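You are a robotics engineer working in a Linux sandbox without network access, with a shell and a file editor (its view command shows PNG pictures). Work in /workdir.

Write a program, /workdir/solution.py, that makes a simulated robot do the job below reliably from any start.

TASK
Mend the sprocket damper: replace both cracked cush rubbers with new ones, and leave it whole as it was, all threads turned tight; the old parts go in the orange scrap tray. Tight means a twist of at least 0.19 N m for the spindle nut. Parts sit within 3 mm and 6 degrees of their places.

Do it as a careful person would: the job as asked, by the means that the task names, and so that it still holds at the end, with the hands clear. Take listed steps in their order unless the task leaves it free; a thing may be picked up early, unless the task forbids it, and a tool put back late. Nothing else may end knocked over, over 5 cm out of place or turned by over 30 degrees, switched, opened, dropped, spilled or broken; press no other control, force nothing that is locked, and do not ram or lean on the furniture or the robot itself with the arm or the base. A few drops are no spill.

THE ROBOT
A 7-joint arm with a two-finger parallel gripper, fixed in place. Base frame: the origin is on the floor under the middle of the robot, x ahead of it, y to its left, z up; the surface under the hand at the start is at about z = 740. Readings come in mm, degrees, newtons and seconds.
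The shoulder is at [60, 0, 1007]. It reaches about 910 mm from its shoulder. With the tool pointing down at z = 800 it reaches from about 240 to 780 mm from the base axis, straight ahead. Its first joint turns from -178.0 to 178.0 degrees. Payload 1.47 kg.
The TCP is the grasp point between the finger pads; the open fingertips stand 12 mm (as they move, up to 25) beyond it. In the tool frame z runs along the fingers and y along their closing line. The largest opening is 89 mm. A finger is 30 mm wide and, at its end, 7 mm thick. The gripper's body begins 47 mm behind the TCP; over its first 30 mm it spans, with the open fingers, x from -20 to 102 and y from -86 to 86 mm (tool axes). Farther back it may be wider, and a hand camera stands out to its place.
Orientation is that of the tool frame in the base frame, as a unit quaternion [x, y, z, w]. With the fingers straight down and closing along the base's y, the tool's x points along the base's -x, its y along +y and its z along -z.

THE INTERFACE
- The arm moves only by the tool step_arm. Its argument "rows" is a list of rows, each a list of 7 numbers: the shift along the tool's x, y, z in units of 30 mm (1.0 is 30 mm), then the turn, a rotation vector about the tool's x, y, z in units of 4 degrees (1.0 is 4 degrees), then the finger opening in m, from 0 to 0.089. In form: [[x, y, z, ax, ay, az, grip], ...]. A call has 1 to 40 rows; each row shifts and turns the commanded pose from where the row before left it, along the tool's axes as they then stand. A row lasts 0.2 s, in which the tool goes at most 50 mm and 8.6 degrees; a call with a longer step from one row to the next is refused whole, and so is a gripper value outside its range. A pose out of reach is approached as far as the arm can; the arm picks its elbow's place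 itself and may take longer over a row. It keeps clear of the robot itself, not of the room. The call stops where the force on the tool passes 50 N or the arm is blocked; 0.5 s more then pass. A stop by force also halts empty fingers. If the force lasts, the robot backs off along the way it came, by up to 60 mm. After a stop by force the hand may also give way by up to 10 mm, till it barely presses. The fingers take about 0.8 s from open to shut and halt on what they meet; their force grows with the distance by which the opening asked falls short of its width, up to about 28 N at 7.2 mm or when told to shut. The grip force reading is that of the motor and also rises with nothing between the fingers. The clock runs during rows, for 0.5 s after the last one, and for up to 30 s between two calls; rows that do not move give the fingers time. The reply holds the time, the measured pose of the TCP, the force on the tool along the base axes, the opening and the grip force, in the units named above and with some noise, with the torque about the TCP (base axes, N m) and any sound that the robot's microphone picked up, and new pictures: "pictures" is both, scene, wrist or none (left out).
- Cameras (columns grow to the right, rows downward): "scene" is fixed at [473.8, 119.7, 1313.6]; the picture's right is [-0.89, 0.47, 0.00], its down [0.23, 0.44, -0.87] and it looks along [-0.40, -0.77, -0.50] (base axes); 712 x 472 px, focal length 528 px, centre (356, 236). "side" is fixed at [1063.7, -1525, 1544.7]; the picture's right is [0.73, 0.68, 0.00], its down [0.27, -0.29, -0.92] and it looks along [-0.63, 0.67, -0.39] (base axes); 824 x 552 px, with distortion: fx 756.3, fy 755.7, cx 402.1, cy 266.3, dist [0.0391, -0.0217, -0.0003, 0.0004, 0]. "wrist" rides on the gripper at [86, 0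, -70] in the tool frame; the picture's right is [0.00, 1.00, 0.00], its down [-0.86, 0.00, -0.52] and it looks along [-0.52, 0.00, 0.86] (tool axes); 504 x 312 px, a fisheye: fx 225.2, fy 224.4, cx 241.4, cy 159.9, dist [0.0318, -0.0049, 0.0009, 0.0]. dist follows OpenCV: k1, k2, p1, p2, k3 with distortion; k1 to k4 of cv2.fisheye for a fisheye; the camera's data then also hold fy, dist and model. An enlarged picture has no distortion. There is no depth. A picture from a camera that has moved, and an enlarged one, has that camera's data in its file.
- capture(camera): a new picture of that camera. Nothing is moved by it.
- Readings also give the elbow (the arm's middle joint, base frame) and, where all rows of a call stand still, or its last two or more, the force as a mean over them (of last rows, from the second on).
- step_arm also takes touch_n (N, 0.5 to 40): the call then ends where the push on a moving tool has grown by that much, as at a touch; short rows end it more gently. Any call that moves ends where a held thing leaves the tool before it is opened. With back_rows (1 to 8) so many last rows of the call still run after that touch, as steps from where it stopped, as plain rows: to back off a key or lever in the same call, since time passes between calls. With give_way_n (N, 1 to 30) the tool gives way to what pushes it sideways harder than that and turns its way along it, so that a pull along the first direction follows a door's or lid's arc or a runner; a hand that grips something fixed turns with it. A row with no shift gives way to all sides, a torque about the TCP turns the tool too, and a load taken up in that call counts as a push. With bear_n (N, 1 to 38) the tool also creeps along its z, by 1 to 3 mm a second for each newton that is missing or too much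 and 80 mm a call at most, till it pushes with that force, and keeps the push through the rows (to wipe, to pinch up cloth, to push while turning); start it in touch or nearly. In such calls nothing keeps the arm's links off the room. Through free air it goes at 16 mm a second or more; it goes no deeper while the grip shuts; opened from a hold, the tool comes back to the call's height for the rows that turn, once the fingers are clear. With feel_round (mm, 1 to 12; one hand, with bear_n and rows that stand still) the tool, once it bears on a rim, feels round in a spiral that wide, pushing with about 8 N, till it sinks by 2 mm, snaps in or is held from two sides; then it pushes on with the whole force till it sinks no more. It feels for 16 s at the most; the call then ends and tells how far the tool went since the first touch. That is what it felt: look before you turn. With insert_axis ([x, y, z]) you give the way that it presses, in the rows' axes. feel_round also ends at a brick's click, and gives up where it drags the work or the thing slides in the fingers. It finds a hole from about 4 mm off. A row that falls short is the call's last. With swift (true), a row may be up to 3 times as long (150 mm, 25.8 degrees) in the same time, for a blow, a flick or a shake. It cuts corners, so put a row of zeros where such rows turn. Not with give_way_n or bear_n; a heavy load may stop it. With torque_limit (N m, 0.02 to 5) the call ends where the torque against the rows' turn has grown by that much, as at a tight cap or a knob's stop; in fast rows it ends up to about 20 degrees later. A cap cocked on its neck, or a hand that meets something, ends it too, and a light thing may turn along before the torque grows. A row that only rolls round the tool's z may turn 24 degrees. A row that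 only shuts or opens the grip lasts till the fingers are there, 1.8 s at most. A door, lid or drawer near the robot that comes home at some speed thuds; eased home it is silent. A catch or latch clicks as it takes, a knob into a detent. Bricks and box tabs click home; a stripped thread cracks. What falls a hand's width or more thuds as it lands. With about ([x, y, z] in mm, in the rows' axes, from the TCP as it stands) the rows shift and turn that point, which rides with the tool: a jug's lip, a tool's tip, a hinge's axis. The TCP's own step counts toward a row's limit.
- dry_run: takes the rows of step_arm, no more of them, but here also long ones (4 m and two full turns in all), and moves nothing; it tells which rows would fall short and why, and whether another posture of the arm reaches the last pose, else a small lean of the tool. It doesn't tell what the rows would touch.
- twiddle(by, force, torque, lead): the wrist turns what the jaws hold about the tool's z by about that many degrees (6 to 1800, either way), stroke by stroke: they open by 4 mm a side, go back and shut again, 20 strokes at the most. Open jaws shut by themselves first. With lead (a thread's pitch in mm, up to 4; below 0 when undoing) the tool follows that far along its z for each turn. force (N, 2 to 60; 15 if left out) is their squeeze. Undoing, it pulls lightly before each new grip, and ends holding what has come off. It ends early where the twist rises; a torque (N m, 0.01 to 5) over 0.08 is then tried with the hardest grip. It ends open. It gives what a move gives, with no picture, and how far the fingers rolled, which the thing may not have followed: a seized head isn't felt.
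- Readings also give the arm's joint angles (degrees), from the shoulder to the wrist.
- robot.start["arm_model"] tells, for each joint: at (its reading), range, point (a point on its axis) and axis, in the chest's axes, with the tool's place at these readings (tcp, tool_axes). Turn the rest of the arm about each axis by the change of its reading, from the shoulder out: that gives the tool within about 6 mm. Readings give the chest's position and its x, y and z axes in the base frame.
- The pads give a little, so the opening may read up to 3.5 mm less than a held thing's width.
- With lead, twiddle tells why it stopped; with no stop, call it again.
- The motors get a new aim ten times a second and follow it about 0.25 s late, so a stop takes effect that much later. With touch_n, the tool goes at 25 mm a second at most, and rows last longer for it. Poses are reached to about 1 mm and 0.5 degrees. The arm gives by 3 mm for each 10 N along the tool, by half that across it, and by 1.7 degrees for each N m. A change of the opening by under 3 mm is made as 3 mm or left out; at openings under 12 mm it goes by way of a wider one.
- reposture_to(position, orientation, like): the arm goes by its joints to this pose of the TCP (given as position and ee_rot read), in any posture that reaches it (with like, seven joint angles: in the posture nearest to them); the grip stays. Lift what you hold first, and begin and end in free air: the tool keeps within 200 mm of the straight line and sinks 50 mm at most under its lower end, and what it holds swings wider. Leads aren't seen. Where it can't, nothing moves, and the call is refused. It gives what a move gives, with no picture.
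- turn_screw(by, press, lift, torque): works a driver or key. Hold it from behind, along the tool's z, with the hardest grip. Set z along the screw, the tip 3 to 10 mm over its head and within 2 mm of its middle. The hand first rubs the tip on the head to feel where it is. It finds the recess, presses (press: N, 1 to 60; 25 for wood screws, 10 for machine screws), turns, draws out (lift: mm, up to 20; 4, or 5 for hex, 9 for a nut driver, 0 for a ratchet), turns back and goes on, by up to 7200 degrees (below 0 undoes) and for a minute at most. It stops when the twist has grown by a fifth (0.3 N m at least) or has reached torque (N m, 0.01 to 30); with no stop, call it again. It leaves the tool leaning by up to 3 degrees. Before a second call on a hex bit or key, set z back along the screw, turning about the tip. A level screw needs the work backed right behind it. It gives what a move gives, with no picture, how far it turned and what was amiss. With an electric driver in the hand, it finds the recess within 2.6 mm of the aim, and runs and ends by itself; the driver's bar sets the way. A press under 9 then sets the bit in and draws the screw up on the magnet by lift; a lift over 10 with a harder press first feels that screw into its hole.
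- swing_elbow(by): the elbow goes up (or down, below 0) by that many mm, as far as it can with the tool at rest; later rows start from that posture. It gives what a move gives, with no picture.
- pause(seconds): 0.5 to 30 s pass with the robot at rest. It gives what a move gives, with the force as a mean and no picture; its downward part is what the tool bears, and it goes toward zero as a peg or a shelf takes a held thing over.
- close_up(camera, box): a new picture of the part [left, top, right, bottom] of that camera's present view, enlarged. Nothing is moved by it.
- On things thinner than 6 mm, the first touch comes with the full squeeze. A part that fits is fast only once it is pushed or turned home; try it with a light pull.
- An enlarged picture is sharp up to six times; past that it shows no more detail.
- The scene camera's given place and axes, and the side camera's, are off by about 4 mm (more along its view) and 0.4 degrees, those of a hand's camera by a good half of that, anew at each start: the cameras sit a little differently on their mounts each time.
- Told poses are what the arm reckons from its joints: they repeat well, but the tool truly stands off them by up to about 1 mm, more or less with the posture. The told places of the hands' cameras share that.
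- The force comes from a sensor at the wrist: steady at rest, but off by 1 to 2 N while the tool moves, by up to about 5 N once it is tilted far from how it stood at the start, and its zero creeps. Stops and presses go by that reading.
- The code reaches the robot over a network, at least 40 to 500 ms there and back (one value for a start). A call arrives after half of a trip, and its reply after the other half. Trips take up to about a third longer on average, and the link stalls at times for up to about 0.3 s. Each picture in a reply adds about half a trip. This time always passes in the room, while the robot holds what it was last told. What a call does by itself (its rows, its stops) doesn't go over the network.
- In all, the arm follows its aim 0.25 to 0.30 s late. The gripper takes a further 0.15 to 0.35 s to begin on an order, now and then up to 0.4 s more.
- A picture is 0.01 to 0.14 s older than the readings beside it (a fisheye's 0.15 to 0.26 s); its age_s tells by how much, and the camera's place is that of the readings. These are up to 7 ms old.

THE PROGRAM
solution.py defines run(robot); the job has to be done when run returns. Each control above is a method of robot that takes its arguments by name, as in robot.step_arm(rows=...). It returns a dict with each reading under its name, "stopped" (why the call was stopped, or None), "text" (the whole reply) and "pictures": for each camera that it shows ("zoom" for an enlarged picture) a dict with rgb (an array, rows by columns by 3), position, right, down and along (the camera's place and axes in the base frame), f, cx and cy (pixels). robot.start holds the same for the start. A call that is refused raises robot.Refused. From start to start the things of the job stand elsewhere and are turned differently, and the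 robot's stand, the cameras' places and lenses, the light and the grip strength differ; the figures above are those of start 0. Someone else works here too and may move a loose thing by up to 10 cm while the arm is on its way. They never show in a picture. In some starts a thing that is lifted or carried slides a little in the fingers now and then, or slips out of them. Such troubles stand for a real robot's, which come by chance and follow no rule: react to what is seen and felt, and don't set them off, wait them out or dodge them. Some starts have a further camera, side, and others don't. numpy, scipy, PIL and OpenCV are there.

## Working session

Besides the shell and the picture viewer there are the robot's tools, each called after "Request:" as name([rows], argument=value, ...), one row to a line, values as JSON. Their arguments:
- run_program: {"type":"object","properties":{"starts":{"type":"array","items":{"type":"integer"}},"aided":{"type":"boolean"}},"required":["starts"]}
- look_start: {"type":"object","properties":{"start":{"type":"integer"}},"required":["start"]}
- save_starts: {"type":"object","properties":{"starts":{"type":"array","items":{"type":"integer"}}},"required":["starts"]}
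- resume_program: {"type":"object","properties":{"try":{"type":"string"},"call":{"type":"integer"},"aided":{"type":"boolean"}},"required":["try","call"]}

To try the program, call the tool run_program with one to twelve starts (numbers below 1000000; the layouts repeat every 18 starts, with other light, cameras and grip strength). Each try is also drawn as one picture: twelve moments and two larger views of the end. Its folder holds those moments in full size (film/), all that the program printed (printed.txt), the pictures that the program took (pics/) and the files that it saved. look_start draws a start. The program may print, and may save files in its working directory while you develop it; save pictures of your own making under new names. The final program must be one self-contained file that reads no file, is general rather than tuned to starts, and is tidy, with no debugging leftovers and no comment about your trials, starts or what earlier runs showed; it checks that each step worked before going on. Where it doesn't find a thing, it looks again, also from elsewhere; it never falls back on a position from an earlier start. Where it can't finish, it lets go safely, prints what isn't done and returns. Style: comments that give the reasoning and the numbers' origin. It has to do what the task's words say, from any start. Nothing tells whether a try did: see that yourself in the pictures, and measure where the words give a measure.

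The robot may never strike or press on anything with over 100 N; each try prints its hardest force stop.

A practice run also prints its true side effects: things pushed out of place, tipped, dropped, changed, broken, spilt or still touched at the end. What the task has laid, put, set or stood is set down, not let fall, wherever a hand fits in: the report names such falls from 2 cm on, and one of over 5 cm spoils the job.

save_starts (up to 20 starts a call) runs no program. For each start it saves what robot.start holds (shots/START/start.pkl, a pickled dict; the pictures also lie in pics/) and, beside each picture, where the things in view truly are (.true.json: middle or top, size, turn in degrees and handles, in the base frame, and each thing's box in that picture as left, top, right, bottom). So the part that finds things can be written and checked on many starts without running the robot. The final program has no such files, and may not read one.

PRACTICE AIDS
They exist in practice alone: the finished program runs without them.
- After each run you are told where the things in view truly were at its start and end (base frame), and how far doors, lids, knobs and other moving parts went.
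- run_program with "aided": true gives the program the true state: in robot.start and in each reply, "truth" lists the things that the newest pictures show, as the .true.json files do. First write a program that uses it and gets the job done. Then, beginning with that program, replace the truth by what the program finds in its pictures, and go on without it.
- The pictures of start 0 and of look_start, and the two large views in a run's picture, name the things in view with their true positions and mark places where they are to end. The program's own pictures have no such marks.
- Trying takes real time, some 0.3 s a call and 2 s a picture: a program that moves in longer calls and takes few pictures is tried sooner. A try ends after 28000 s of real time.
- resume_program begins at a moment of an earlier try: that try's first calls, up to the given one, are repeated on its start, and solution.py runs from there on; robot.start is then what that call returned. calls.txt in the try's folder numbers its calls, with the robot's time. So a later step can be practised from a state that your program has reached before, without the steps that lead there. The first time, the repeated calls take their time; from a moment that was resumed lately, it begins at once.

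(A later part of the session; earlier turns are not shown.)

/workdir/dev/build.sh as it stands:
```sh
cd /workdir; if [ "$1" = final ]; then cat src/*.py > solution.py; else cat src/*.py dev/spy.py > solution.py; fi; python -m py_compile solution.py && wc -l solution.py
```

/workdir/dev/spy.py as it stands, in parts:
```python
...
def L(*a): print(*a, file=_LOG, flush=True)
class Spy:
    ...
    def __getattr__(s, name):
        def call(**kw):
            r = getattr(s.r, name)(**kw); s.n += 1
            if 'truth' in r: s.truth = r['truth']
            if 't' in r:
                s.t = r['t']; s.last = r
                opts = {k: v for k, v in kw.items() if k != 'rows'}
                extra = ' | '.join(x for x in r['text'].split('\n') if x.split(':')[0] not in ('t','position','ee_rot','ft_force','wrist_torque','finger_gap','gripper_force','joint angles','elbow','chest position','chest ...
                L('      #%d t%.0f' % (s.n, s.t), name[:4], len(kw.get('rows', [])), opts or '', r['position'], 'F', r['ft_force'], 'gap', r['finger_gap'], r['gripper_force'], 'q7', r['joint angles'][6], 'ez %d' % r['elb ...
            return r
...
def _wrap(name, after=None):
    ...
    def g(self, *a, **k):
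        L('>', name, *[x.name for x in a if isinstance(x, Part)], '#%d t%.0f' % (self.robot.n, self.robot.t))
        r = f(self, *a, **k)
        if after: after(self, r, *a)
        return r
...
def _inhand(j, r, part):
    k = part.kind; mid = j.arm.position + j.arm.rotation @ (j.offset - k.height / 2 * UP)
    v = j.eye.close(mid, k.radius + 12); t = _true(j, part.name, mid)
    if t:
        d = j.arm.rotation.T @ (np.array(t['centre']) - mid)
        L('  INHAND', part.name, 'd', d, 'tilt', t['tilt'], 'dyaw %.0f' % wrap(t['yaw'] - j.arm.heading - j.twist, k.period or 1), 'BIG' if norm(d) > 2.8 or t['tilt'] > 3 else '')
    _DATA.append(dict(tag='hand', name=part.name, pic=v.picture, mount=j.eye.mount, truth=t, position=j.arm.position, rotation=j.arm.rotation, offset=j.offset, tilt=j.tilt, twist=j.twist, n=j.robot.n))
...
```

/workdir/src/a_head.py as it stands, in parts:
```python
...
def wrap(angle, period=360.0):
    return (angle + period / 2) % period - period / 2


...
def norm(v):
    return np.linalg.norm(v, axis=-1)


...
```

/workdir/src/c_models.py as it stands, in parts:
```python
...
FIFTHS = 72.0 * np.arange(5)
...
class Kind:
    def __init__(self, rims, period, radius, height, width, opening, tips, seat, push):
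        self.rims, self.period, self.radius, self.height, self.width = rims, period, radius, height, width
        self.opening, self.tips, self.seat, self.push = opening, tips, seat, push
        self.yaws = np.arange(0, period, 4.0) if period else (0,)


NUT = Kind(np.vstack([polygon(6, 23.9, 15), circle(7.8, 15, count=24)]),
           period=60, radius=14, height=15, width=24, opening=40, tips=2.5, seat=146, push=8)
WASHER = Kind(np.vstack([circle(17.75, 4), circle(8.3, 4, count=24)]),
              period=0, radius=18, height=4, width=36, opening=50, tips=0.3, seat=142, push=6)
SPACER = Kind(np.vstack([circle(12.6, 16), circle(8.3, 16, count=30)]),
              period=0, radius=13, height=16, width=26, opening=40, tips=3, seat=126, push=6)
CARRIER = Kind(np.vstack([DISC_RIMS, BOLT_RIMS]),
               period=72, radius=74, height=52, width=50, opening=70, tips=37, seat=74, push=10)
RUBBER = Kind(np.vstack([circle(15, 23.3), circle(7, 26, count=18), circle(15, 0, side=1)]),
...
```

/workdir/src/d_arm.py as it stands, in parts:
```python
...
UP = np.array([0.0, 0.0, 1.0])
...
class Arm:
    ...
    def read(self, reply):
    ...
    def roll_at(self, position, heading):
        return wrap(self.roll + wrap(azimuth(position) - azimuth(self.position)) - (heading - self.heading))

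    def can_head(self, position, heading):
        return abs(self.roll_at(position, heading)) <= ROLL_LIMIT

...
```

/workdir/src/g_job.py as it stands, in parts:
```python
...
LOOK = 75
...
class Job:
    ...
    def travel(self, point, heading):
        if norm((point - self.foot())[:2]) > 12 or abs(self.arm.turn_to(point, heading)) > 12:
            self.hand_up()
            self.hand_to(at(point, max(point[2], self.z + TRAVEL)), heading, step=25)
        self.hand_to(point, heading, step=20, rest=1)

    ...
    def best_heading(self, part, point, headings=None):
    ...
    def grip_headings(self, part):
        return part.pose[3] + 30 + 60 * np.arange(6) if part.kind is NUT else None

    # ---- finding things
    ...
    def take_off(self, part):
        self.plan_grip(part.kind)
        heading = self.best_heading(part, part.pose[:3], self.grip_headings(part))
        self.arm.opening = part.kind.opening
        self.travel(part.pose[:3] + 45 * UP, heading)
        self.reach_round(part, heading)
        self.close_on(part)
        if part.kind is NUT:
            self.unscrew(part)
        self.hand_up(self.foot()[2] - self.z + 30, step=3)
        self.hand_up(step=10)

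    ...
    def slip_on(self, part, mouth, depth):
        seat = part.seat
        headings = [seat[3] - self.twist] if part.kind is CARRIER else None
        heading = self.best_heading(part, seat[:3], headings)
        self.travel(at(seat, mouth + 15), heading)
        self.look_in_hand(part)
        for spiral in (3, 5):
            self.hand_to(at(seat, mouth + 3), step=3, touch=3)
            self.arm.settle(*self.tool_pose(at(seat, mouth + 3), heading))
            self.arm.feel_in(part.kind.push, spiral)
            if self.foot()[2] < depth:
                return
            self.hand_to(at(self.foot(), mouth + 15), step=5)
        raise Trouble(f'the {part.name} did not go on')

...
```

```bash
cd /workdir && sed -n '/> take_off carrier/,/> inspect/p;/> pick_up carrier/,/> fit_ring/p' runs/018_start0/log.txt | cut -c1-190; cat runs/018_start0/calls.txt | wc -l
```

```text
> take_off carrier #77 t302
> best_heading carrier #77 t302
  HEAD 55 room 20 [  64.9 -580.4  813.8]
      #78 t304 step 8  [237.0, -353.6, 988.2] F [0.4, 0.2, 0.4] gap 70.4 0.1 q7 -143.5 ez 1303  
      #79 t307 step 12  [64.7, -580.3, 986.5] F [-0.1, 0.4, 0.5] gap 70.4 0.1 q7 -147.1 ez 1259  
      #80 t309 step 5  [64.9, -580.6, 917.8] F [0.0, 0.3, 0.7] gap 70.4 0.0 q7 -148.0 ez 1253  
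      #81 t310 step 3  [65.0, -580.4, 893.6] F [0.1, 0.3, 0.3] gap 70.4 0.0 q7 -148.2 ez 1250  
      #82 t312 step 7 {'touch_n': 4} [65.3, -580.5, 873.2] F [0.1, 0.3, 0.5] gap 70.4 0.1 q7 -148.0 ez 1245  
      #83 t314 step 1  [64.9, -580.4, 873.4] F [-2.0, 1.9, 0.7] gap 47.6 28.2 q7 -147.8 ez 1245  
      #84 t316 step 10  [65.2, -580.5, 903.7] F [-0.3, 0.7, -6.2] gap 47.6 27.3 q7 -147.6 ez 1250  
      #85 t319 step 9  [65.3, -580.7, 987.7] F [-0.1, 0.4, -6.3] gap 47.6 27.6 q7 -147.0 ez 1260  
> park carrier #85 t319
> best_heading carrier #85 t319
  HEAD 55 room 30 [ 217.1 -640.5  739.8]
      #86 t321 step 7  [216.9, -640.5, 987.4] F [0.0, 0.1, -5.7] gap 47.6 27.4 q7 -133.3 ez 1191  
      #87 t323 step 9  [217.4, -640.4, 838.9] F [0.0, 0.2, -5.9] gap 47.6 26.9 q7 -134.0 ez 1175  
> look_in_hand carrier #87 t323
  INHAND carrier d [ 0.8 -0.1  4.3] tilt 0 dyaw -17 BIG
      #89 t326 step 8 {'touch_n': 5} [217.2, -640.6, 804.5] F [0.5, -0.1, -3.3] gap 47.6 27.3 q7 -134.0 ez 1166  
      #90 t327 step 10 {'touch_n': 4} [217.0, -640.4, 804.5] F [0.1, 0.4, -3.3] gap 47.6 27.4 q7 -134.1 ez 1166 stopped in row 3: the force on the tool changed by as much as was aske stopped
      #91 t328 step 1  [217.1, -640.5, 804.7] F [-0.1, 0.1, 0.5] gap 70.4 0.0 q7 -134.1 ez 1165  
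      #92 t329 step 4  [216.9, -640.3, 827.9] F [-0.1, 0.5, 0.3] gap 70.4 0.1 q7 -133.9 ez 1173  
      #93 t331 step 4  [217.2, -640.5, 874.4] F [0.2, 0.2, 0.7] gap 70.4 0.2 q7 -133.6 ez 1185  
> sight carrier #93 t331
  SIGHT carrier half 20 score 0.83 [ 217.6 -640.1  739.8   36.6] true ([217.0, -640.0, 766.0], 91.0, 0) err [ 0.6 -0.1]
> inspect_rubbers #94 t331
> pick_up carrier #204 t510
> best_heading carrier #204 t510
  HEAD 225 room 32 [ 217.6 -640.1  739.8]
      #205 t511 step 2  [51.3, -622.1, 987.7] F [-0.2, 0.5, 0.7] gap 70.0 0.3 q7 32.1 ez 1218  
      #206 t513 step 7  [217.5, -640.4, 987.2] F [-0.2, 0.2, 1.0] gap 70.0 0.1 q7 48.4 ez 1177  
      #207 t515 step 7  [217.6, -640.0, 874.6] F [0.0, 0.2, 0.9] gap 70.0 0.1 q7 45.5 ez 1171  
> sight carrier #207 t515
  SIGHT carrier half 20 score 0.76 [ 217.1 -640.8  739.8   36.7] true ([217.0, -640.0, 766.0], 91.0, 0) err [ 0.1 -0.8]
      #209 t517 step 5  [217.0, -641.1, 820.4] F [-0.3, 0.1, 0.8] gap 70.0 0.0 q7 44.4 ez 1154  
      #210 t519 step 7 {'touch_n': 4} [217.3, -641.1, 799.1] F [0.0, 0.2, 0.9] gap 70.0 0.1 q7 44.0 ez 1147  
      #211 t521 step 1  [217.5, -641.0, 799.5] F [-0.5, 2.0, 1.6] gap 49.2 28.3 q7 44.1 ez 1147  
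      #212 t522 step 4  [217.7, -640.7, 819.7] F [0.0, 0.2, -6.0] gap 49.2 27.7 q7 44.3 ez 1156  
      #213 t525 step 9  [217.1, -641.0, 987.8] F [-0.3, 0.3, -5.7] gap 49.2 27.9 q7 48.6 ez 1179  
> fit_ring carrier #213 t525
282
```

```bash
cd /workdir && python - <<'EOF'
s=open('src/g_job.py').read()
s=s.replace('''        return part.pose[3] + 30 + 60 * np.arange(6) if part.kind is NUT else None
''','''        flats = part.kind.flats
        return part.pose[3] + 90 + np.arange(0, 360, flats) if flats else None
''')
s=s.replace('''        if part.kind is NUT:
            heading += wrap(part.pose[3] + 30 - heading, 60)
''','''        if part.kind.flats:
            heading += wrap(part.pose[3] + 90 - heading, part.kind.flats)
''')
s=s.replace('''        headings = [seat[3] - self.twist] if part.kind is CARRIER else None
        heading = self.best_heading(part, seat[:3], headings)
''','''        headings = None
        if part.kind is CARRIER:
            heading = seat[3] - self.twist
            headings = [heading] if self.arm.can_head(seat, heading) else heading + FIFTHS
        heading = self.best_heading(part, seat[:3], headings)
''')
s=s.replace('''            heading = self.best_heading(part, part.pose[:3], self.grip_headings(part))
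            self.arm.opening = part.kind.opening
            self.travel(part.pose[:3] + LOOK * UP, heading)''','''            headings = self.grip_headings(part)
            if part.kind is CARRIER:
                headings = [h for h in headings if abs(self.arm.roll_at(self.hub, h + part.seat[3] - part.pose[3])) < 150]
            heading = self.best_heading(part, part.pose[:3], headings)
            self.arm.opening = part.kind.opening
            self.travel(part.pose[:3] + LOOK * UP, heading)''')
open('src/g_job.py','w').write(s)
s=open('src/c_models.py').read()
s=s.replace("opening, tips, seat, push):","opening, tips, seat, push, flats=0):").replace("self.opening, self.tips, self.seat, self.push = opening, tips, seat, push","self.opening, self.tips, self.seat, self.push, self.flats = opening, tips, seat, push, flats")
s=s.replace("seat=146, push=8)","seat=146, push=8, flats=60)").replace("width=50, opening=70, tips=37, seat=74, push=10)","width=48.5, opening=70, tips=36, seat=74, push=10, flats=36)")
s=s.replace("width=36, opening=50","width=35, opening=50").replace("width=26, opening=40","width=25.5, opening=40")
open('src/c_models.py','w').write(s)
s=open('dev/spy.py').read()
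s=s.replace("        L('>', name, *[x.name","        if name not in ('best_heading', 'sight', 'look_in_hand'): L('>', name, *[x.name")
s=s.replace("wrap(t['yaw'] - j.arm.heading - j.twist, k.period or 1)","wrap(t['yaw'] + 90 * (k is CARRIER) - j.arm.heading - j.twist, k.period or 1)").replace("norm(d) > 2.8","norm(d) > 2.8 + 2 * (k is CARRIER)")
s=s.replace(".replace('the force on the tool changed by as much as was asked; the commanded pose', 'TOUCH')[:70], extra[:160])",".replace('stopped in ', '').replace('the force on the tool changed by as much as was asked; the commanded pose', 'TOUCH')[:60], extra.replace('stopped','')[:160])").replace("(r['stopped'] or '')[:90]","(r['stopped'] or '')")
s=s.replace("x.split(':')[0] not in (","not x.startswith('stopped') and x.split(':')[0] not in (")
open('dev/spy.py','w').write(s)
EOF
sh dev/build.sh
```

```text
1087 solution.py
```

Request:
run_program(starts=[1,2,3,4,5,6], aided=true)

```text
start 1: the program ran to its end; ended at 865 s after 305 calls; force stops 0; side effects: none; picture: runs/019_start1/film.png
truly, at the start (base frame, mm): black cush rubber middle [274.0, -343.0, 753.0], turned 85.0 degrees; black cush rubber middle [506.0, -399.0, 819.0], turned 180.0 degrees; black cush rubber middle [462.0, -289.0, 753.0], turned 10.0 degrees; black cush rubber middle [438.0, -449.0, 819.0], turned 180.0 degrees; sprocket carrier middle [480.0, -435.0, 840.0], turned 180.0 degrees; wheel spacer middle [480.0, -435.0, 874.0], turned 180.0 degrees; spindle washer middle [480.0, -435.0, 884.0], turned -180.0 degrees; spindle nut middle [480.0, -435.0, 893.0], turned -180.0 degrees; cracked cush rubber middle [454.0, -399.0, 819.0], turned 180.0 degrees; w scrap top [260.0, -463.0, 744.0], turned -179.0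 degrees; orange scrap tray middle [260.0, -463.0, 755.0], turned -179.0 degrees; sprocket damper leaflet middle [431.0, -647.0, 873.0], turned 179.0 degrees
truly, at the end (base frame, mm): black cush rubber middle [522.0, -449.0, 819.0], turned 63.0 degrees; black cush rubber middle [506.0, -399.0, 819.0], turned -180.0 degrees; black cush rubber middle [454.0, -399.0, 819.0], turned 5.0 degrees; black cush rubber middle [438.0, -449.0, 819.0], turned -180.0 degrees; sprocket carrier middle [480.0, -435.0, 840.0], turned 180.0 degrees; wheel spacer middle [480.0, -435.0, 874.0], turned -167.0 degrees; spindle washer middle [480.0, -435.0, 884.0], turned -175.0 degrees; spindle nut middle [480.0, -435.0, 893.0], turned -73.0 degrees; cracked cush rubber middle [286.0, -464.0, 757.0], turned 166.0 degrees; cracked cush rubber middle [231.0, -465.0, 757.0], turned 15.0 degrees; w scrap top [260.0, -463.0, 744.0], turned -179.0 degrees; sprocket damper leaflet middle [431.0, -647.0, 873.0], turned 179.0 degrees; orange scrap tray middle [260.0, -463.0, 755.0], turned -179.0 degrees

start 2: the program ran to its end; ended at 893 s after 314 calls; force stops 0; side effects: none; picture: runs/019_start2/film.png
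truly, at the start (base frame, mm): black cush rubber middle [421.0, 49.0, 753.0], turned 73.0 degrees; black cush rubber middle [420.0, 286.0, 819.0], turned -45.0 degrees; black cush rubber middle [409.0, 126.0, 753.0], turned 167.0 degrees; black cush rubber middle [502.0, 273.0, 819.0], turned -45.0 degrees; sprocket carrier middle [463.0, 293.0, 840.0], turned -45.0 degrees; wheel spacer middle [463.0, 293.0, 874.0], turned -45.0 degrees; spindle washer middle [463.0, 293.0, 884.0], turned -45.0 degrees; spindle nut middle [463.0, 293.0, 893.0], turned -45.0 degrees; cracked cush rubber middle [456.0, 250.0, 819.0], turned -45.0 degrees; w scrap top [562.0, 124.0, 744.0], turned -48.0 degrees; sprocket damper leaflet middle [598.0, 443.0, 873.0], turned -47.0 degrees; orange scrap tray middle [562.0, 124.0, 755.0], turned -48.0 degrees
truly, at the end (base frame, mm): black cush rubber middle [456.0, 250.0, 819.0], turned 171.0 degrees; black cush rubber middle [420.0, 286.0, 819.0], turned -45.0 degrees; black cush rubber middle [443.0, 333.0, 819.0], turned -180.0 degrees; black cush rubber middle [502.0, 273.0, 819.0], turned -45.0 degrees; sprocket carrier middle [463.0, 293.0, 840.0], turned -45.0 degrees; wheel spacer middle [463.0, 293.0, 874.0], turned -56.0 degrees; spindle washer middle [463.0, 293.0, 884.0], turned -45.0 degrees; spindle nut middle [463.0, 293.0, 893.0], turned -162.0 degrees; cracked cush rubber middle [582.0, 106.0, 757.0], turned -5.0 degrees; cracked cush rubber middle [546.0, 147.0, 757.0], turned -25.0 degrees; w scrap top [562.0, 124.0, 744.0], turned -48.0 degrees; sprocket damper leaflet middle [598.0, 443.0, 873.0], turned -47.0 degrees; orange scrap tray middle [562.0, 124.0, 755.0], turned -48.0 degrees
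new rubber: the fingers shut to 0.0 mm, not on the new rubber

start 3: the program ran to its end; ended at 981 s after 329 calls; force stops 0; side effects: none; picture: runs/019_start3/film.png
truly, at the start (base frame, mm): black cush rubber middle [408.0, -61.0, 753.0], turned -42.0 degrees; black cush rubber middle [535.0, -322.0, 819.0], turned 135.0 degrees; black cush rubber middle [492.0, -157.0, 753.0], turned -136.0 degrees; black cush rubber middle [452.0, -309.0, 819.0], turned 135.0 degrees; sprocket carrier middle [492.0, -329.0, 840.0], turned 135.0 degrees; wheel spacer middle [492.0, -329.0, 874.0], turned 135.0 degrees; spindle washer middle [492.0, -329.0, 884.0], turned 135.0 degrees; spindle nut middle [492.0, -329.0, 893.0], turned 135.0 degrees; cracked cush rubber middle [511.0, -368.0, 819.0], turned 135.0 degrees; cracked cush rubber middle [498.0, -285.0, 819.0], turned 135.0 degrees; w scrap top [350.0, -186.0, 744.0], turned 138.0 degrees; orange scrap tray middle [350.0, -186.0, 755.0], turned 138.0 degrees
truly, at the end (base frame, mm): black cush rubber middle [511.0, -368.0, 819.0], turned -7.0 degrees; black cush rubber middle [535.0, -322.0, 819.0], turned 135.0 degrees; black cush rubber middle [499.0, -285.0, 819.0], turned -166.0 degrees; black cush rubber middle [452.0, -309.0, 819.0], turned 135.0 degrees; sprocket carrier middle [491.0, -329.0, 840.0], turned 135.0 degrees; wheel spacer middle [491.0, -329.0, 874.0], turned 2.0 degrees; spindle washer middle [492.0, -328.0, 884.0], turned 151.0 degrees; spindle nut middle [492.0, -329.0, 893.0], turned 148.0 degrees; cracked cush rubber middle [331.0, -172.0, 757.0], turned 127.0 degrees; cracked cush rubber middle [371.0, -205.0, 757.0], turned -135.0 degrees; w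 scrap top [350.0, -186.0, 744.0], turned 138.0 degrees; sprocket damper leaflet middle [332.0, -456.0, 873.0], turned 136.0 degrees; orange scrap tray middle [350.0, -186.0, 755.0], turned 138.0 degrees
nut: it slipped out of the fingers
spacer: it slipped out of the fingers

start 4: the program ran to its end; ended at 848 s after 302 calls; force stops 0; side effects: none; picture: runs/019_start4/film.png
truly, at the start (base frame, mm): black cush rubber middle [-41.0, -548.0, 753.0], turned 71.0 degrees; black cush rubber middle [145.0, -561.0, 819.0], turned -135.0 degrees; black cush rubber middle [-128.0, -630.0, 753.0], turned 127.0 degrees; black cush rubber middle [132.0, -644.0, 819.0], turned -135.0 degrees; sprocket carrier middle [152.0, -605.0, 840.0], turned -135.0 degrees; wheel spacer middle [152.0, -605.0, 874.0], turned -135.0 degrees; spindle washer middle [152.0, -605.0, 884.0], turned -135.0 degrees; spindle nut middle [152.0, -605.0, 893.0], turned -135.0 degrees; cracked cush rubber middle [191.0, -585.0, 819.0], turned -135.0 degrees; cracked cush rubber middle [109.0, -598.0, 819.0], turned -135.0 degrees; w scrap top [35.0, -743.0, 744.0], turned -146.0 degrees
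truly, at the end (base frame, mm): black cush rubber middle [191.0, -585.0, 819.0], turned 40.0 degrees; black cush rubber middle [145.0, -561.0, 819.0], turned -135.0 degrees; black cush rubber middle [109.0, -598.0, 819.0], turned 102.0 degrees; black cush rubber middle [132.0, -644.0, 819.0], turned -135.0 degrees; sprocket carrier middle [152.0, -605.0, 840.0], turned -135.0 degrees; wheel spacer middle [152.0, -604.0, 874.0], turned -106.0 degrees; spindle washer middle [152.0, -604.0, 884.0], turned -56.0 degrees; spindle nut middle [152.0, -605.0, 893.0], turned -133.0 degrees; cracked cush rubber middle [46.0, -715.0, 757.0], turned -45.0 degrees; cracked cush rubber middle [1.0, -743.0, 757.0], turned -71.0 degrees; w scrap top [35.0, -743.0, 744.0], turned -146.0 degrees; sprocket damper leaflet middle [306.0, -745.0, 873.0], turned -135.0 degrees; orange scrap tray middle [35.0, -743.0, 755.0], turned -146.0 degrees

start 5: the program ran to its end; ended at 896 s after 298 calls; force stops 0; side effects: none; picture: runs/019_start5/film.png
truly, at the start (base frame, mm): black cush rubber middle [228.0, -327.0, 753.0], turned 54.0 degrees; black cush rubber middle [506.0, -400.0, 819.0], turned 180.0 degrees; black cush rubber middle [284.0, -313.0, 753.0], turned 163.0 degrees; black cush rubber middle [438.0, -449.0, 819.0], turned 180.0 degrees; sprocket carrier middle [480.0, -435.0, 840.0], turned 180.0 degrees; wheel spacer middle [480.0, -435.0, 874.0], turned 180.0 degrees; spindle washer middle [480.0, -435.0, 884.0], turned 180.0 degrees; spindle nut middle [480.0, -435.0, 893.0], turned 180.0 degrees; cracked cush rubber middle [454.0, -399.0, 819.0], turned 180.0 degrees; w scrap top [276.0, -471.0, 744.0], turned 168.0 degrees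; orange scrap tray middle [276.0, -471.0, 755.0], turned 168.0 degrees
truly, at the end (base frame, mm): black cush rubber middle [522.0, -449.0, 819.0], turned 89.0 degrees; black cush rubber middle [506.0, -400.0, 819.0], turned 180.0 degrees; black cush rubber middle [454.0, -400.0, 819.0], turned 143.0 degrees; black cush rubber middle [438.0, -449.0, 819.0], turned 180.0 degrees; sprocket carrier middle [480.0, -435.0, 840.0], turned 179.0 degrees; wheel spacer middle [480.0, -435.0, 874.0], turned 152.0 degrees; spindle washer middle [480.0, -435.0, 884.0], turned -136.0 degrees; spindle nut middle [480.0, -435.0, 893.0], turned -62.0 degrees; cracked cush rubber middle [249.0, -478.0, 757.0], turned 160.0 degrees; cracked cush rubber middle [301.0, -478.0, 757.0], turned 5.0 degrees; w scrap top [276.0, -471.0, 744.0], turned 168.0 degrees; sprocket damper leaflet middle [519.0, -652.0, 873.0], turned -180.0 degrees; orange scrap tray middle [276.0, -471.0, 755.0], turned 168.0 degrees

start 6: the program ran to its end; ended at 703 s after 309 calls; force stops 0; side effects: none; picture: runs/019_start6/film.png
truly, at the start (base frame, mm): black cush rubber middle [431.0, 4.0, 753.0], turned 173.0 degrees; black cush rubber middle [549.0, 256.0, 819.0], turned -90.0 degrees; black cush rubber middle [437.0, 262.0, 753.0], turned 141.0 degrees; black cush rubber middle [599.0, 188.0, 819.0], turned -90.0 degrees; sprocket carrier middle [585.0, 230.0, 840.0], turned -90.0 degrees; wheel spacer middle [585.0, 230.0, 874.0], turned -90.0 degrees; spindle washer middle [585.0, 230.0, 884.0], turned -90.0 degrees; spindle nut middle [585.0, 230.0, 893.0], turned -90.0 degrees; cracked cush rubber middle [549.0, 204.0, 819.0], turned -90.0 degrees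; w scrap top [586.0, 35.0, 744.0], turned -79.0 degrees; sprocket damper leaflet middle [793.0, 236.0, 873.0], turned -89.0 degrees; orange scrap tray middle [586.0, 35.0, 755.0], turned -79.0 degrees
truly, at the end (base frame, mm): black cush rubber middle [550.0, 204.0, 819.0], turned 153.0 degrees; black cush rubber middle [549.0, 256.0, 819.0], turned -90.0 degrees; black cush rubber middle [599.0, 272.0, 819.0], turned 146.0 degrees; black cush rubber middle [599.0, 188.0, 819.0], turned -90.0 degrees; sprocket carrier middle [585.0, 230.0, 840.0], turned -91.0 degrees; wheel spacer middle [585.0, 230.0, 874.0], turned 172.0 degrees; spindle washer middle [546.0, 214.0, 847.0], turned -36.0 degrees; spindle nut middle [470.0, 107.0, 747.0], turned 35.0 degrees; cracked cush rubber middle [593.0, 11.0, 757.0], turned -94.0 degrees; cracked cush rubber middle [583.0, 62.0, 757.0], turned -61.0 degrees; w scrap top [586.0, 35.0, 744.0], turned -79.0 degrees; sprocket damper leaflet middle [793.0, 236.0, 873.0], turned -89.0 degrees; orange scrap tray middle [586.0, 35.0, 755.0], turned -79.0 degrees
carrier: it slipped out of the fingers
washer: it slipped out of the fingers
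Not done: the washer was not found
```

```bash
cd /workdir; for d in runs/019_*; do echo $d; grep -E '^!!|BIG|FELT|RUBBERS|none|SURVEY|Trace|Error' $d/log.txt | cut -c1-170; done
```

```text
runs/019_start1
  SURVEY z 739.5 mount [ 1.2  0.1 -5.4  0.2  0.   0. ] misfit 0.13 hub [ 479.7 -434.8] [-0.3  0.2] tray [ 259.1 -464.   739.5    0.9] spares [array([ 463.2, -287.8]), arr
  RUBBERS [[47.0, 46.0, 36.0, 36.0, 57.0], [50.0, 120.0, 40.0, 46.0, 125.0]] [(array([ 453.9, -399.1]), [454.0, -399.0, 819.0]), (array([ 521.4, -448.5]), [522.0, -449.0,
  INHAND cracked rubber d [-1.3  0.1 -0.1] tilt 4 dyaw -0 BIG
  INHAND cracked rubber d [ 0.6  0.3 -0. ] tilt 4 dyaw 0 BIG
  FELT new rubber [-0.1  0.1]
  FELT new rubber [1.3 0.2]
  FELT carrier [0.  0.1]
  FELT spacer [-0.1 -0.1]
  FELT washer [0.1 0. ]
runs/019_start2
  SURVEY z 740.5 mount [ 1.3  2.1  2.4 -0.  -0.1 -0.1] misfit 0.11 hub [463.6 294.8] [0.6 1.8] tray [557.7 127.1 740.5 132.1] spares [array([408.1, 132.8]), array([420.1,
  RUBBERS [[31.0, 35.0, 37.0, 36.0, 32.0], [36.0, 100.0, 40.0, 106.0, 39.0]] [(array([443.8, 334.1]), [443.0, 333.0, 819.0]), (array([456.5, 251.4]), [456.0, 250.0, 819.0
  FELT new rubber [ 0.1 -0.1]
!! new rubber: the fingers shut to 0.0 mm, not on the new rubber
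  SIGHT new rubber half 20 score 0.08 none true ([480.0, 20.0, 753.0], 72.0, 0) err False
  FELT new rubber [-0.1  0. ]
  FELT carrier [0.  0.2]
  FELT spacer [0.1 0. ]
  FELT washer [0.1 0.1]
runs/019_start3
  SURVEY z 740.2 mount [1.3 2.5 1.9 0.2 0.1 0. ] misfit 0.10 hub [ 492.2 -328.8] [0.2 0.2] tray [ 349.2 -185.5  740.2  137.5] spares [array([ 493.7, -159.3]), array([411.
!! nut: it slipped out of the fingers
  RUBBERS [[51.0, 49.0, 44.0, 40.0, 48.0], [56.0, 142.0, 49.0, 49.0, 137.0]] [(array([ 499. , -285.3]), [498.0, -285.0, 819.0]), (array([ 512.2, -367.9]), [511.0, -368.0,
  INHAND cracked rubber d [0.6 0.2 0.4] tilt 6 dyaw -0 BIG
  FELT new rubber [2.  0.2]
  FELT new rubber [0.1 0.1]
  INHAND carrier d [0.2 0.7 6.1] tilt 0 dyaw 0 BIG
  FELT carrier [0.4 0.2]
!! spacer: it slipped out of the fingers
  INHAND spacer d [-0.3  0.3  0.3] tilt 180 dyaw -0 BIG
  FELT spacer [0.  0.1]
  FELT washer [0.1 0. ]
runs/019_start4
  SURVEY z 740.1 mount [-2.1 -0.1  4.7  0.2 -0.1  0. ] misfit 0.10 hub [ 153.  -604.6] [1.  0.4] tray [  35.7 -743.8  740.1   33.4] spares [array([ -37.5, -547.6]), array
  RUBBERS [[51.0, 46.0, 52.0, 36.0, 35.0], [108.0, 48.0, 123.0, 41.0, 41.0]] [(array([ 192.2, -584.6]), [191.0, -585.0, 819.0]), (array([ 109.5, -597.8]), [109.0, -598.0,
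  INHAND cracked rubber d [0.4 0.8 0.8] tilt 12 dyaw 0 BIG
  FELT new rubber [0.2 0.3]
  FELT new rubber [3.6 0.4]
  FELT carrier [0.4 0.3]
  FELT spacer [0.3 0.2]
  FELT washer [0.2 0. ]
runs/019_start5
  SURVEY z 741.0 mount [-0.2  0.4  0.5  0.3  0.   0.1] misfit 0.14 hub [ 479.3 -435.6] [-0.7 -0.6] tray [ 274.9 -471.5  741.   167.8] spares [array([ 285.8, -315.6]), arr
  INHAND nut d [ 0.6 -0.1  3.4] tilt 1 dyaw -0 BIG
  RUBBERS [[41.0, 47.0, 31.0, 25.0, 45.0], [43.0, 108.0, 35.0, 34.0, 103.0]] [(array([ 453.5, -400. ]), [454.0, -399.0, 819.0]), (array([ 521.1, -449.3]), [522.0, -449.0,
  FELT new rubber [3.7 0.2]
  FELT new rubber [0.8 0.5]
  FELT carrier [0.3 0.3]
  FELT spacer [0.2 0.1]
  FELT washer [0.5 0.3]
runs/019_start6
  SURVEY z 740.0 mount [ 1.   1.1  0.3  0.3  0.1 -0. ] misfit 0.10 hub [585.6 230.3] [0.6 0.3] tray [587.7  35.2 740.  101.3] spares [array([437.1, 263.3]), array([434.1,
  RUBBERS [[38.0, 35.0, 47.0, 32.0, 38.0], [48.0, 122.0, 50.0, 121.0, 41.0]] [(array([599.2, 272.1]), [599.0, 272.0, 819.0]), (array([550. , 204.4]), [549.0, 204.0, 819.0
  FELT new rubber [0.5 0.3]
  FELT new rubber [0.4 0.1]
!! carrier: it slipped out of the fingers
  FELT carrier [0.3 0.1]
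  FELT spacer [0.1 0.1]
!! washer: it slipped out of the fingers
  SIGHT washer half 3 score 0.41 none true ([546.0, 214.0, 847.0], -36.0, 180) err False
  SIGHT washer half 80 score 0.44 none true ([546.0, 214.0, 847.0], -36.0, 180) err False
  SIGHT washer half 80 score 0.42 none true ([546.0, 214.0, 847.0], -36.0, 180) err False
  SIGHT washer half 80 score 0.44 none true ([546.0, 214.0, 847.0], -36.0, 180) err False
  SIGHT washer half 80 score 0.42 none true ([546.0, 214.0, 847.0], -36.0, 180) err False
  SIGHT washer half 80 score 0.37 none true ([546.0, 214.0, 847.0], -36.0, 180) err False
  SIGHT washer half 80 score 0.45 none true ([546.0, 214.0, 847.0], -36.0, 180) err False
  SIGHT washer half 3 score 0.42 none true ([546.0, 214.0, 847.0], -36.0, 180) err False
  SIGHT washer half 80 score 0.38 none true ([546.0, 214.0, 847.0], -36.0, 180) err False
  SIGHT washer half 80 score 0.38 none true ([546.0, 214.0, 847.0], -36.0, 180) err False
  SIGHT washer half 80 score 0.36 none true ([546.0, 214.0, 847.0], -36.0, 180) err False
  SIGHT washer half 80 score 0.40 none true ([546.0, 214.0, 847.0], -36.0, 180) err False
  SIGHT washer half 80 score 0.41 none true ([546.0, 214.0, 847.0], -36.0, 180) err False
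  SIGHT washer half 80 score 0.39 none true ([546.0, 214.0, 847.0], -36.0, 180) err False
  SIGHT washer half 3 score 0.43 none true ([546.0, 214.0, 847.0], -36.0, 180) err False
  SIGHT washer half 80 score 0.43 none true ([546.0, 214.0, 847.0], -36.0, 180) err False
  SIGHT washer half 80 score 0.43 none true ([546.0, 214.0, 847.0], -36.0, 180) err False
  SIGHT washer half 80 score 0.43 none true ([546.0, 214.0, 847.0], -36.0, 180) err False
  SIGHT washer half 80 score 0.45 none true ([546.0, 214.0, 847.0], -36.0, 180) err False
  SIGHT washer half 80 score 0.39 none true ([546.0, 214.0, 847.0], -36.0, 180) err False
  SIGHT washer half 80 score 0.32 none true ([546.0, 214.0, 847.0], -36.0, 180) err False
!! Not done: the washer was not found
```

```bash
cd /workdir && for d in runs/019_start3 runs/019_start6; do grep -B5 -A14 '^!!.*slipped' $d/log.txt | grep -v "half 80.*none" | awk '/^!!/{c=0} {c++} !(/^      #/ && c>1 && c<14 && seen) {print} /^!!/{seen=1} /^--/{seen=0}' | cut -c1-200; done; grep -B12 '^!!' runs/019_start2/log.txt | cut -c1-170
```

```text
      #30 t246 twid 0 {'by': -720, 'lead': -1.5, 'torque': 0.6} [491.1, -328.5, 928.4] F [-0.4, 0.4, -0.1] gap 23.9 28.1 q7 -161.6 ez 1276 it has come off its thread and is still held fingers rolled: 
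      #31 t249 step 11  [491.0, -328.5, 958.4] F [-0.1, 0.1, -0.3] gap 23.9 27.6 q7 -161.7 ez 1279  
> park nut #31 t249
  HEAD 275 room 10 [ 592.2 -420.6  740.2]
      #32 t255 step 27  [591.5, -419.3, 955.1] F [-0.1, 0.2, 0.1] gap 0.0 21.1 q7 37.3 ez 1169 row 27: the held thing left the tool; the commanded pose is  heard: thud
!! nut: it slipped out of the fingers
> hunt nut #33 t257
  SIGHT nut half 80 score 0.96 [ 593.1 -410.1  740.2  -27.5] true ([592.0, -410.0, 747.0], 152.0, 0) err [ 1.1 -0.1]
> pick_up nut #36 t260
  HEAD 362 room 3 [ 593.1 -410.1  740.2]
  SIGHT nut half 20 score 0.80 [ 592.7 -409.9  740.2  -27.6] true ([592.0, -410.0, 747.0], 152.0, 0) err [0.7 0.1]
      #42 t271 step 1  [593.2, -410.0, 768.3] F [-0.2, -0.4, 1.0] gap 23.9 28.0 q7 -43.4 ez 1136  
      #43 t273 step 4  [593.4, -409.8, 788.8] F [-0.2, 0.3, -0.3] gap 23.9 27.8 q7 -43.3 ez 1144  
--
      #250 t678 step 2  [560.2, -161.6, 787.1] F [-0.5, -0.3, 0.4] gap 39.5 0.0 q7 21.5 ez 1248  
      #251 t680 step 6 {'touch_n': 4} [560.7, -161.5, 767.8] F [-0.3, -0.2, 0.5] gap 39.5 0.1 q7 21.0 ez 1241  
      #252 t681 step 1  [560.7, -161.5, 768.0] F [-0.1, -0.1, 0.4] gap 24.9 27.8 q7 21.0 ez 1241  
      #253 t683 step 4  [560.7, -161.3, 788.3] F [-0.5, -0.4, 0.1] gap 24.9 28.3 q7 21.6 ez 1248  
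      #254 t685 step 9  [561.3, -161.1, 899.3] F [-0.2, -0.1, 0.5] gap 0.0 22.6 q7 24.4 ez 1276 row 6: the held thing left the tool; the commanded pose is n 
!! spacer: it slipped out of the fingers
> hunt spacer #256 t689
  SIGHT spacer half 80 score 0.75 [ 495.4 -158.7  740.2    0. ] true ([494.0, -159.0, 748.0], 3.0, 180) err [1.4 0.3]
> pick_up spacer #259 t692
  HEAD 310 room 22 [ 495.4 -158.7  740.2]
  SIGHT spacer half 20 score 0.90 [ 494.5 -158.8  740.2    0. ] true ([494.0, -159.0, 748.0], 3.0, 180) err [0.5 0.2]
      #264 t700 step 2  [494.5, -159.0, 786.7] F [-0.1, -0.1, 0.3] gap 39.5 0.0 q7 24.8 ez 1274  
      #265 t702 step 6 {'touch_n': 4} [494.4, -158.6, 767.5] F [-0.1, -0.5, 0.2] gap 39.5 0.1 q7 23.9 ez 1266  
      #209 t543 step 2  [541.5, 412.8, 820.9] F [0.2, 0.1, -0.1] gap 69.9 0.0 q7 138.1 ez 1190  
      #210 t544 step 2  [542.2, 413.6, 820.6] F [0.0, 0.2, -0.1] gap 69.9 0.0 q7 138.1 ez 1189  
      #211 t546 step 7 {'touch_n': 4} [542.5, 412.3, 798.3] F [0.4, 0.2, -0.5] gap 69.9 0.0 q7 138.0 ez 1180  
      #212 t548 step 1  [542.0, 412.3, 798.2] F [0.6, 0.7, -0.2] gap 47.6 27.9 q7 138.0 ez 1182  
      #213 t550 step 4  [542.1, 412.4, 818.4] F [0.3, 0.1, -0.3] gap 7.1 0.1 q7 137.7 ez 1190 row 4: the held thing left the tool; the commanded pose is n 
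!! carrier: it slipped out of the fingers
> hunt carrier #215 t556
  SIGHT carrier half 80 score 0.79 [543.  412.1 740.    1.4] true ([542.0, 411.0, 766.0], -89.0, 0) err [1.  1.1]
> pick_up carrier #218 t561
  HEAD 415 room 56 [543.  412.1 740. ]
  SIGHT carrier half 20 score 0.77 [542.5 411.6 740.    1.4] true ([542.0, 411.0, 766.0], -89.0, 0) err [0.5 0.6]
      #223 t570 step 7 {'touch_n': 4} [542.5, 412.3, 799.0] F [0.4, 0.1, -0.1] gap 69.9 0.1 q7 3.5 ez 1163  
      #224 t572 step 1  [542.6, 412.1, 799.3] F [0.3, 0.3, -0.2] gap 47.6 27.5 q7 3.5 ez 1163  
--
      #279 t676 step 4  [449.2, 190.5, 784.4] F [0.0, 0.1, -0.6] gap 34.5 27.6 q7 67.5 ez 1279  
      #280 t678 step 9  [449.3, 190.2, 952.6] F [0.5, 0.3, -0.7] gap 34.5 27.5 q7 51.7 ez 1303  
> fit_ring washer #280 t678
  HEAD 330 room 20 [585.6 230.3 882. ]
      #281 t680 step 6  [586.2, 231.0, 952.0] F [-0.1, -0.1, 0.0] gap 23.7 0.5 q7 64.0 ez 1253 row 6: the held thing left the tool; the commanded pose is n 
!! washer: it slipped out of the fingers
> hunt washer #282 t682
  SIGHT washer half 3 score 0.41 none true ([546.0, 214.0, 847.0], -36.0, 180) err False
  SIGHT washer half 3 score 0.42 none true ([546.0, 214.0, 847.0], -36.0, 180) err False
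  FELT new rubber [ 0.1 -0.1]
> pick_up new rubber #172 t477
  HEAD 15 room 12 [420.1  56.3 740.5]
      #173 t480 step 12  [420.5, 56.5, 967.5] F [-0.3, -0.2, -0.2] gap 42.5 0.0 q7 -5.8 ez 1299  
      #174 t482 step 7  [420.0, 55.5, 854.8] F [0.0, 0.1, 0.1] gap 42.5 0.0 q7 -5.4 ez 1305  
  SIGHT new rubber half 20 score 0.87 [420.7  49.4 740.5   0. ] true ([421.0, 49.0, 753.0], 73.0, 0) err [-0.3  0.4]
      #176 t484 step 5  [421.4, 49.0, 797.8] F [0.0, 0.2, -0.4] gap 42.5 0.1 q7 -7.2 ez 1300  
      #177 t485 step 2  [421.4, 49.2, 798.0] F [-0.1, -0.2, -0.4] gap 42.5 0.1 q7 -7.2 ez 1300  
      #178 t486 step 2  [420.2, 49.2, 797.7] F [0.2, -0.1, -0.2] gap 42.5 0.0 q7 -7.2 ez 1300  
      #179 t488 step 6 {'touch_n': 4} [420.7, 49.4, 779.1] F [0.1, 0.0, 0.4] gap 42.5 0.0 q7 -7.4 ez 1297  
      #180 t490 step 1  [420.5, 49.4, 779.2] F [0.0, 0.1, -0.2] gap 0.0 22.7 q7 -7.6 ez 1297  
      #181 t492 step 1  [420.5, 49.4, 779.2] F [-0.3, -0.2, -0.1] gap 42.5 0.0 q7 -7.6 ez 1297  
!! new rubber: the fingers shut to 0.0 mm, not on the new rubber
```

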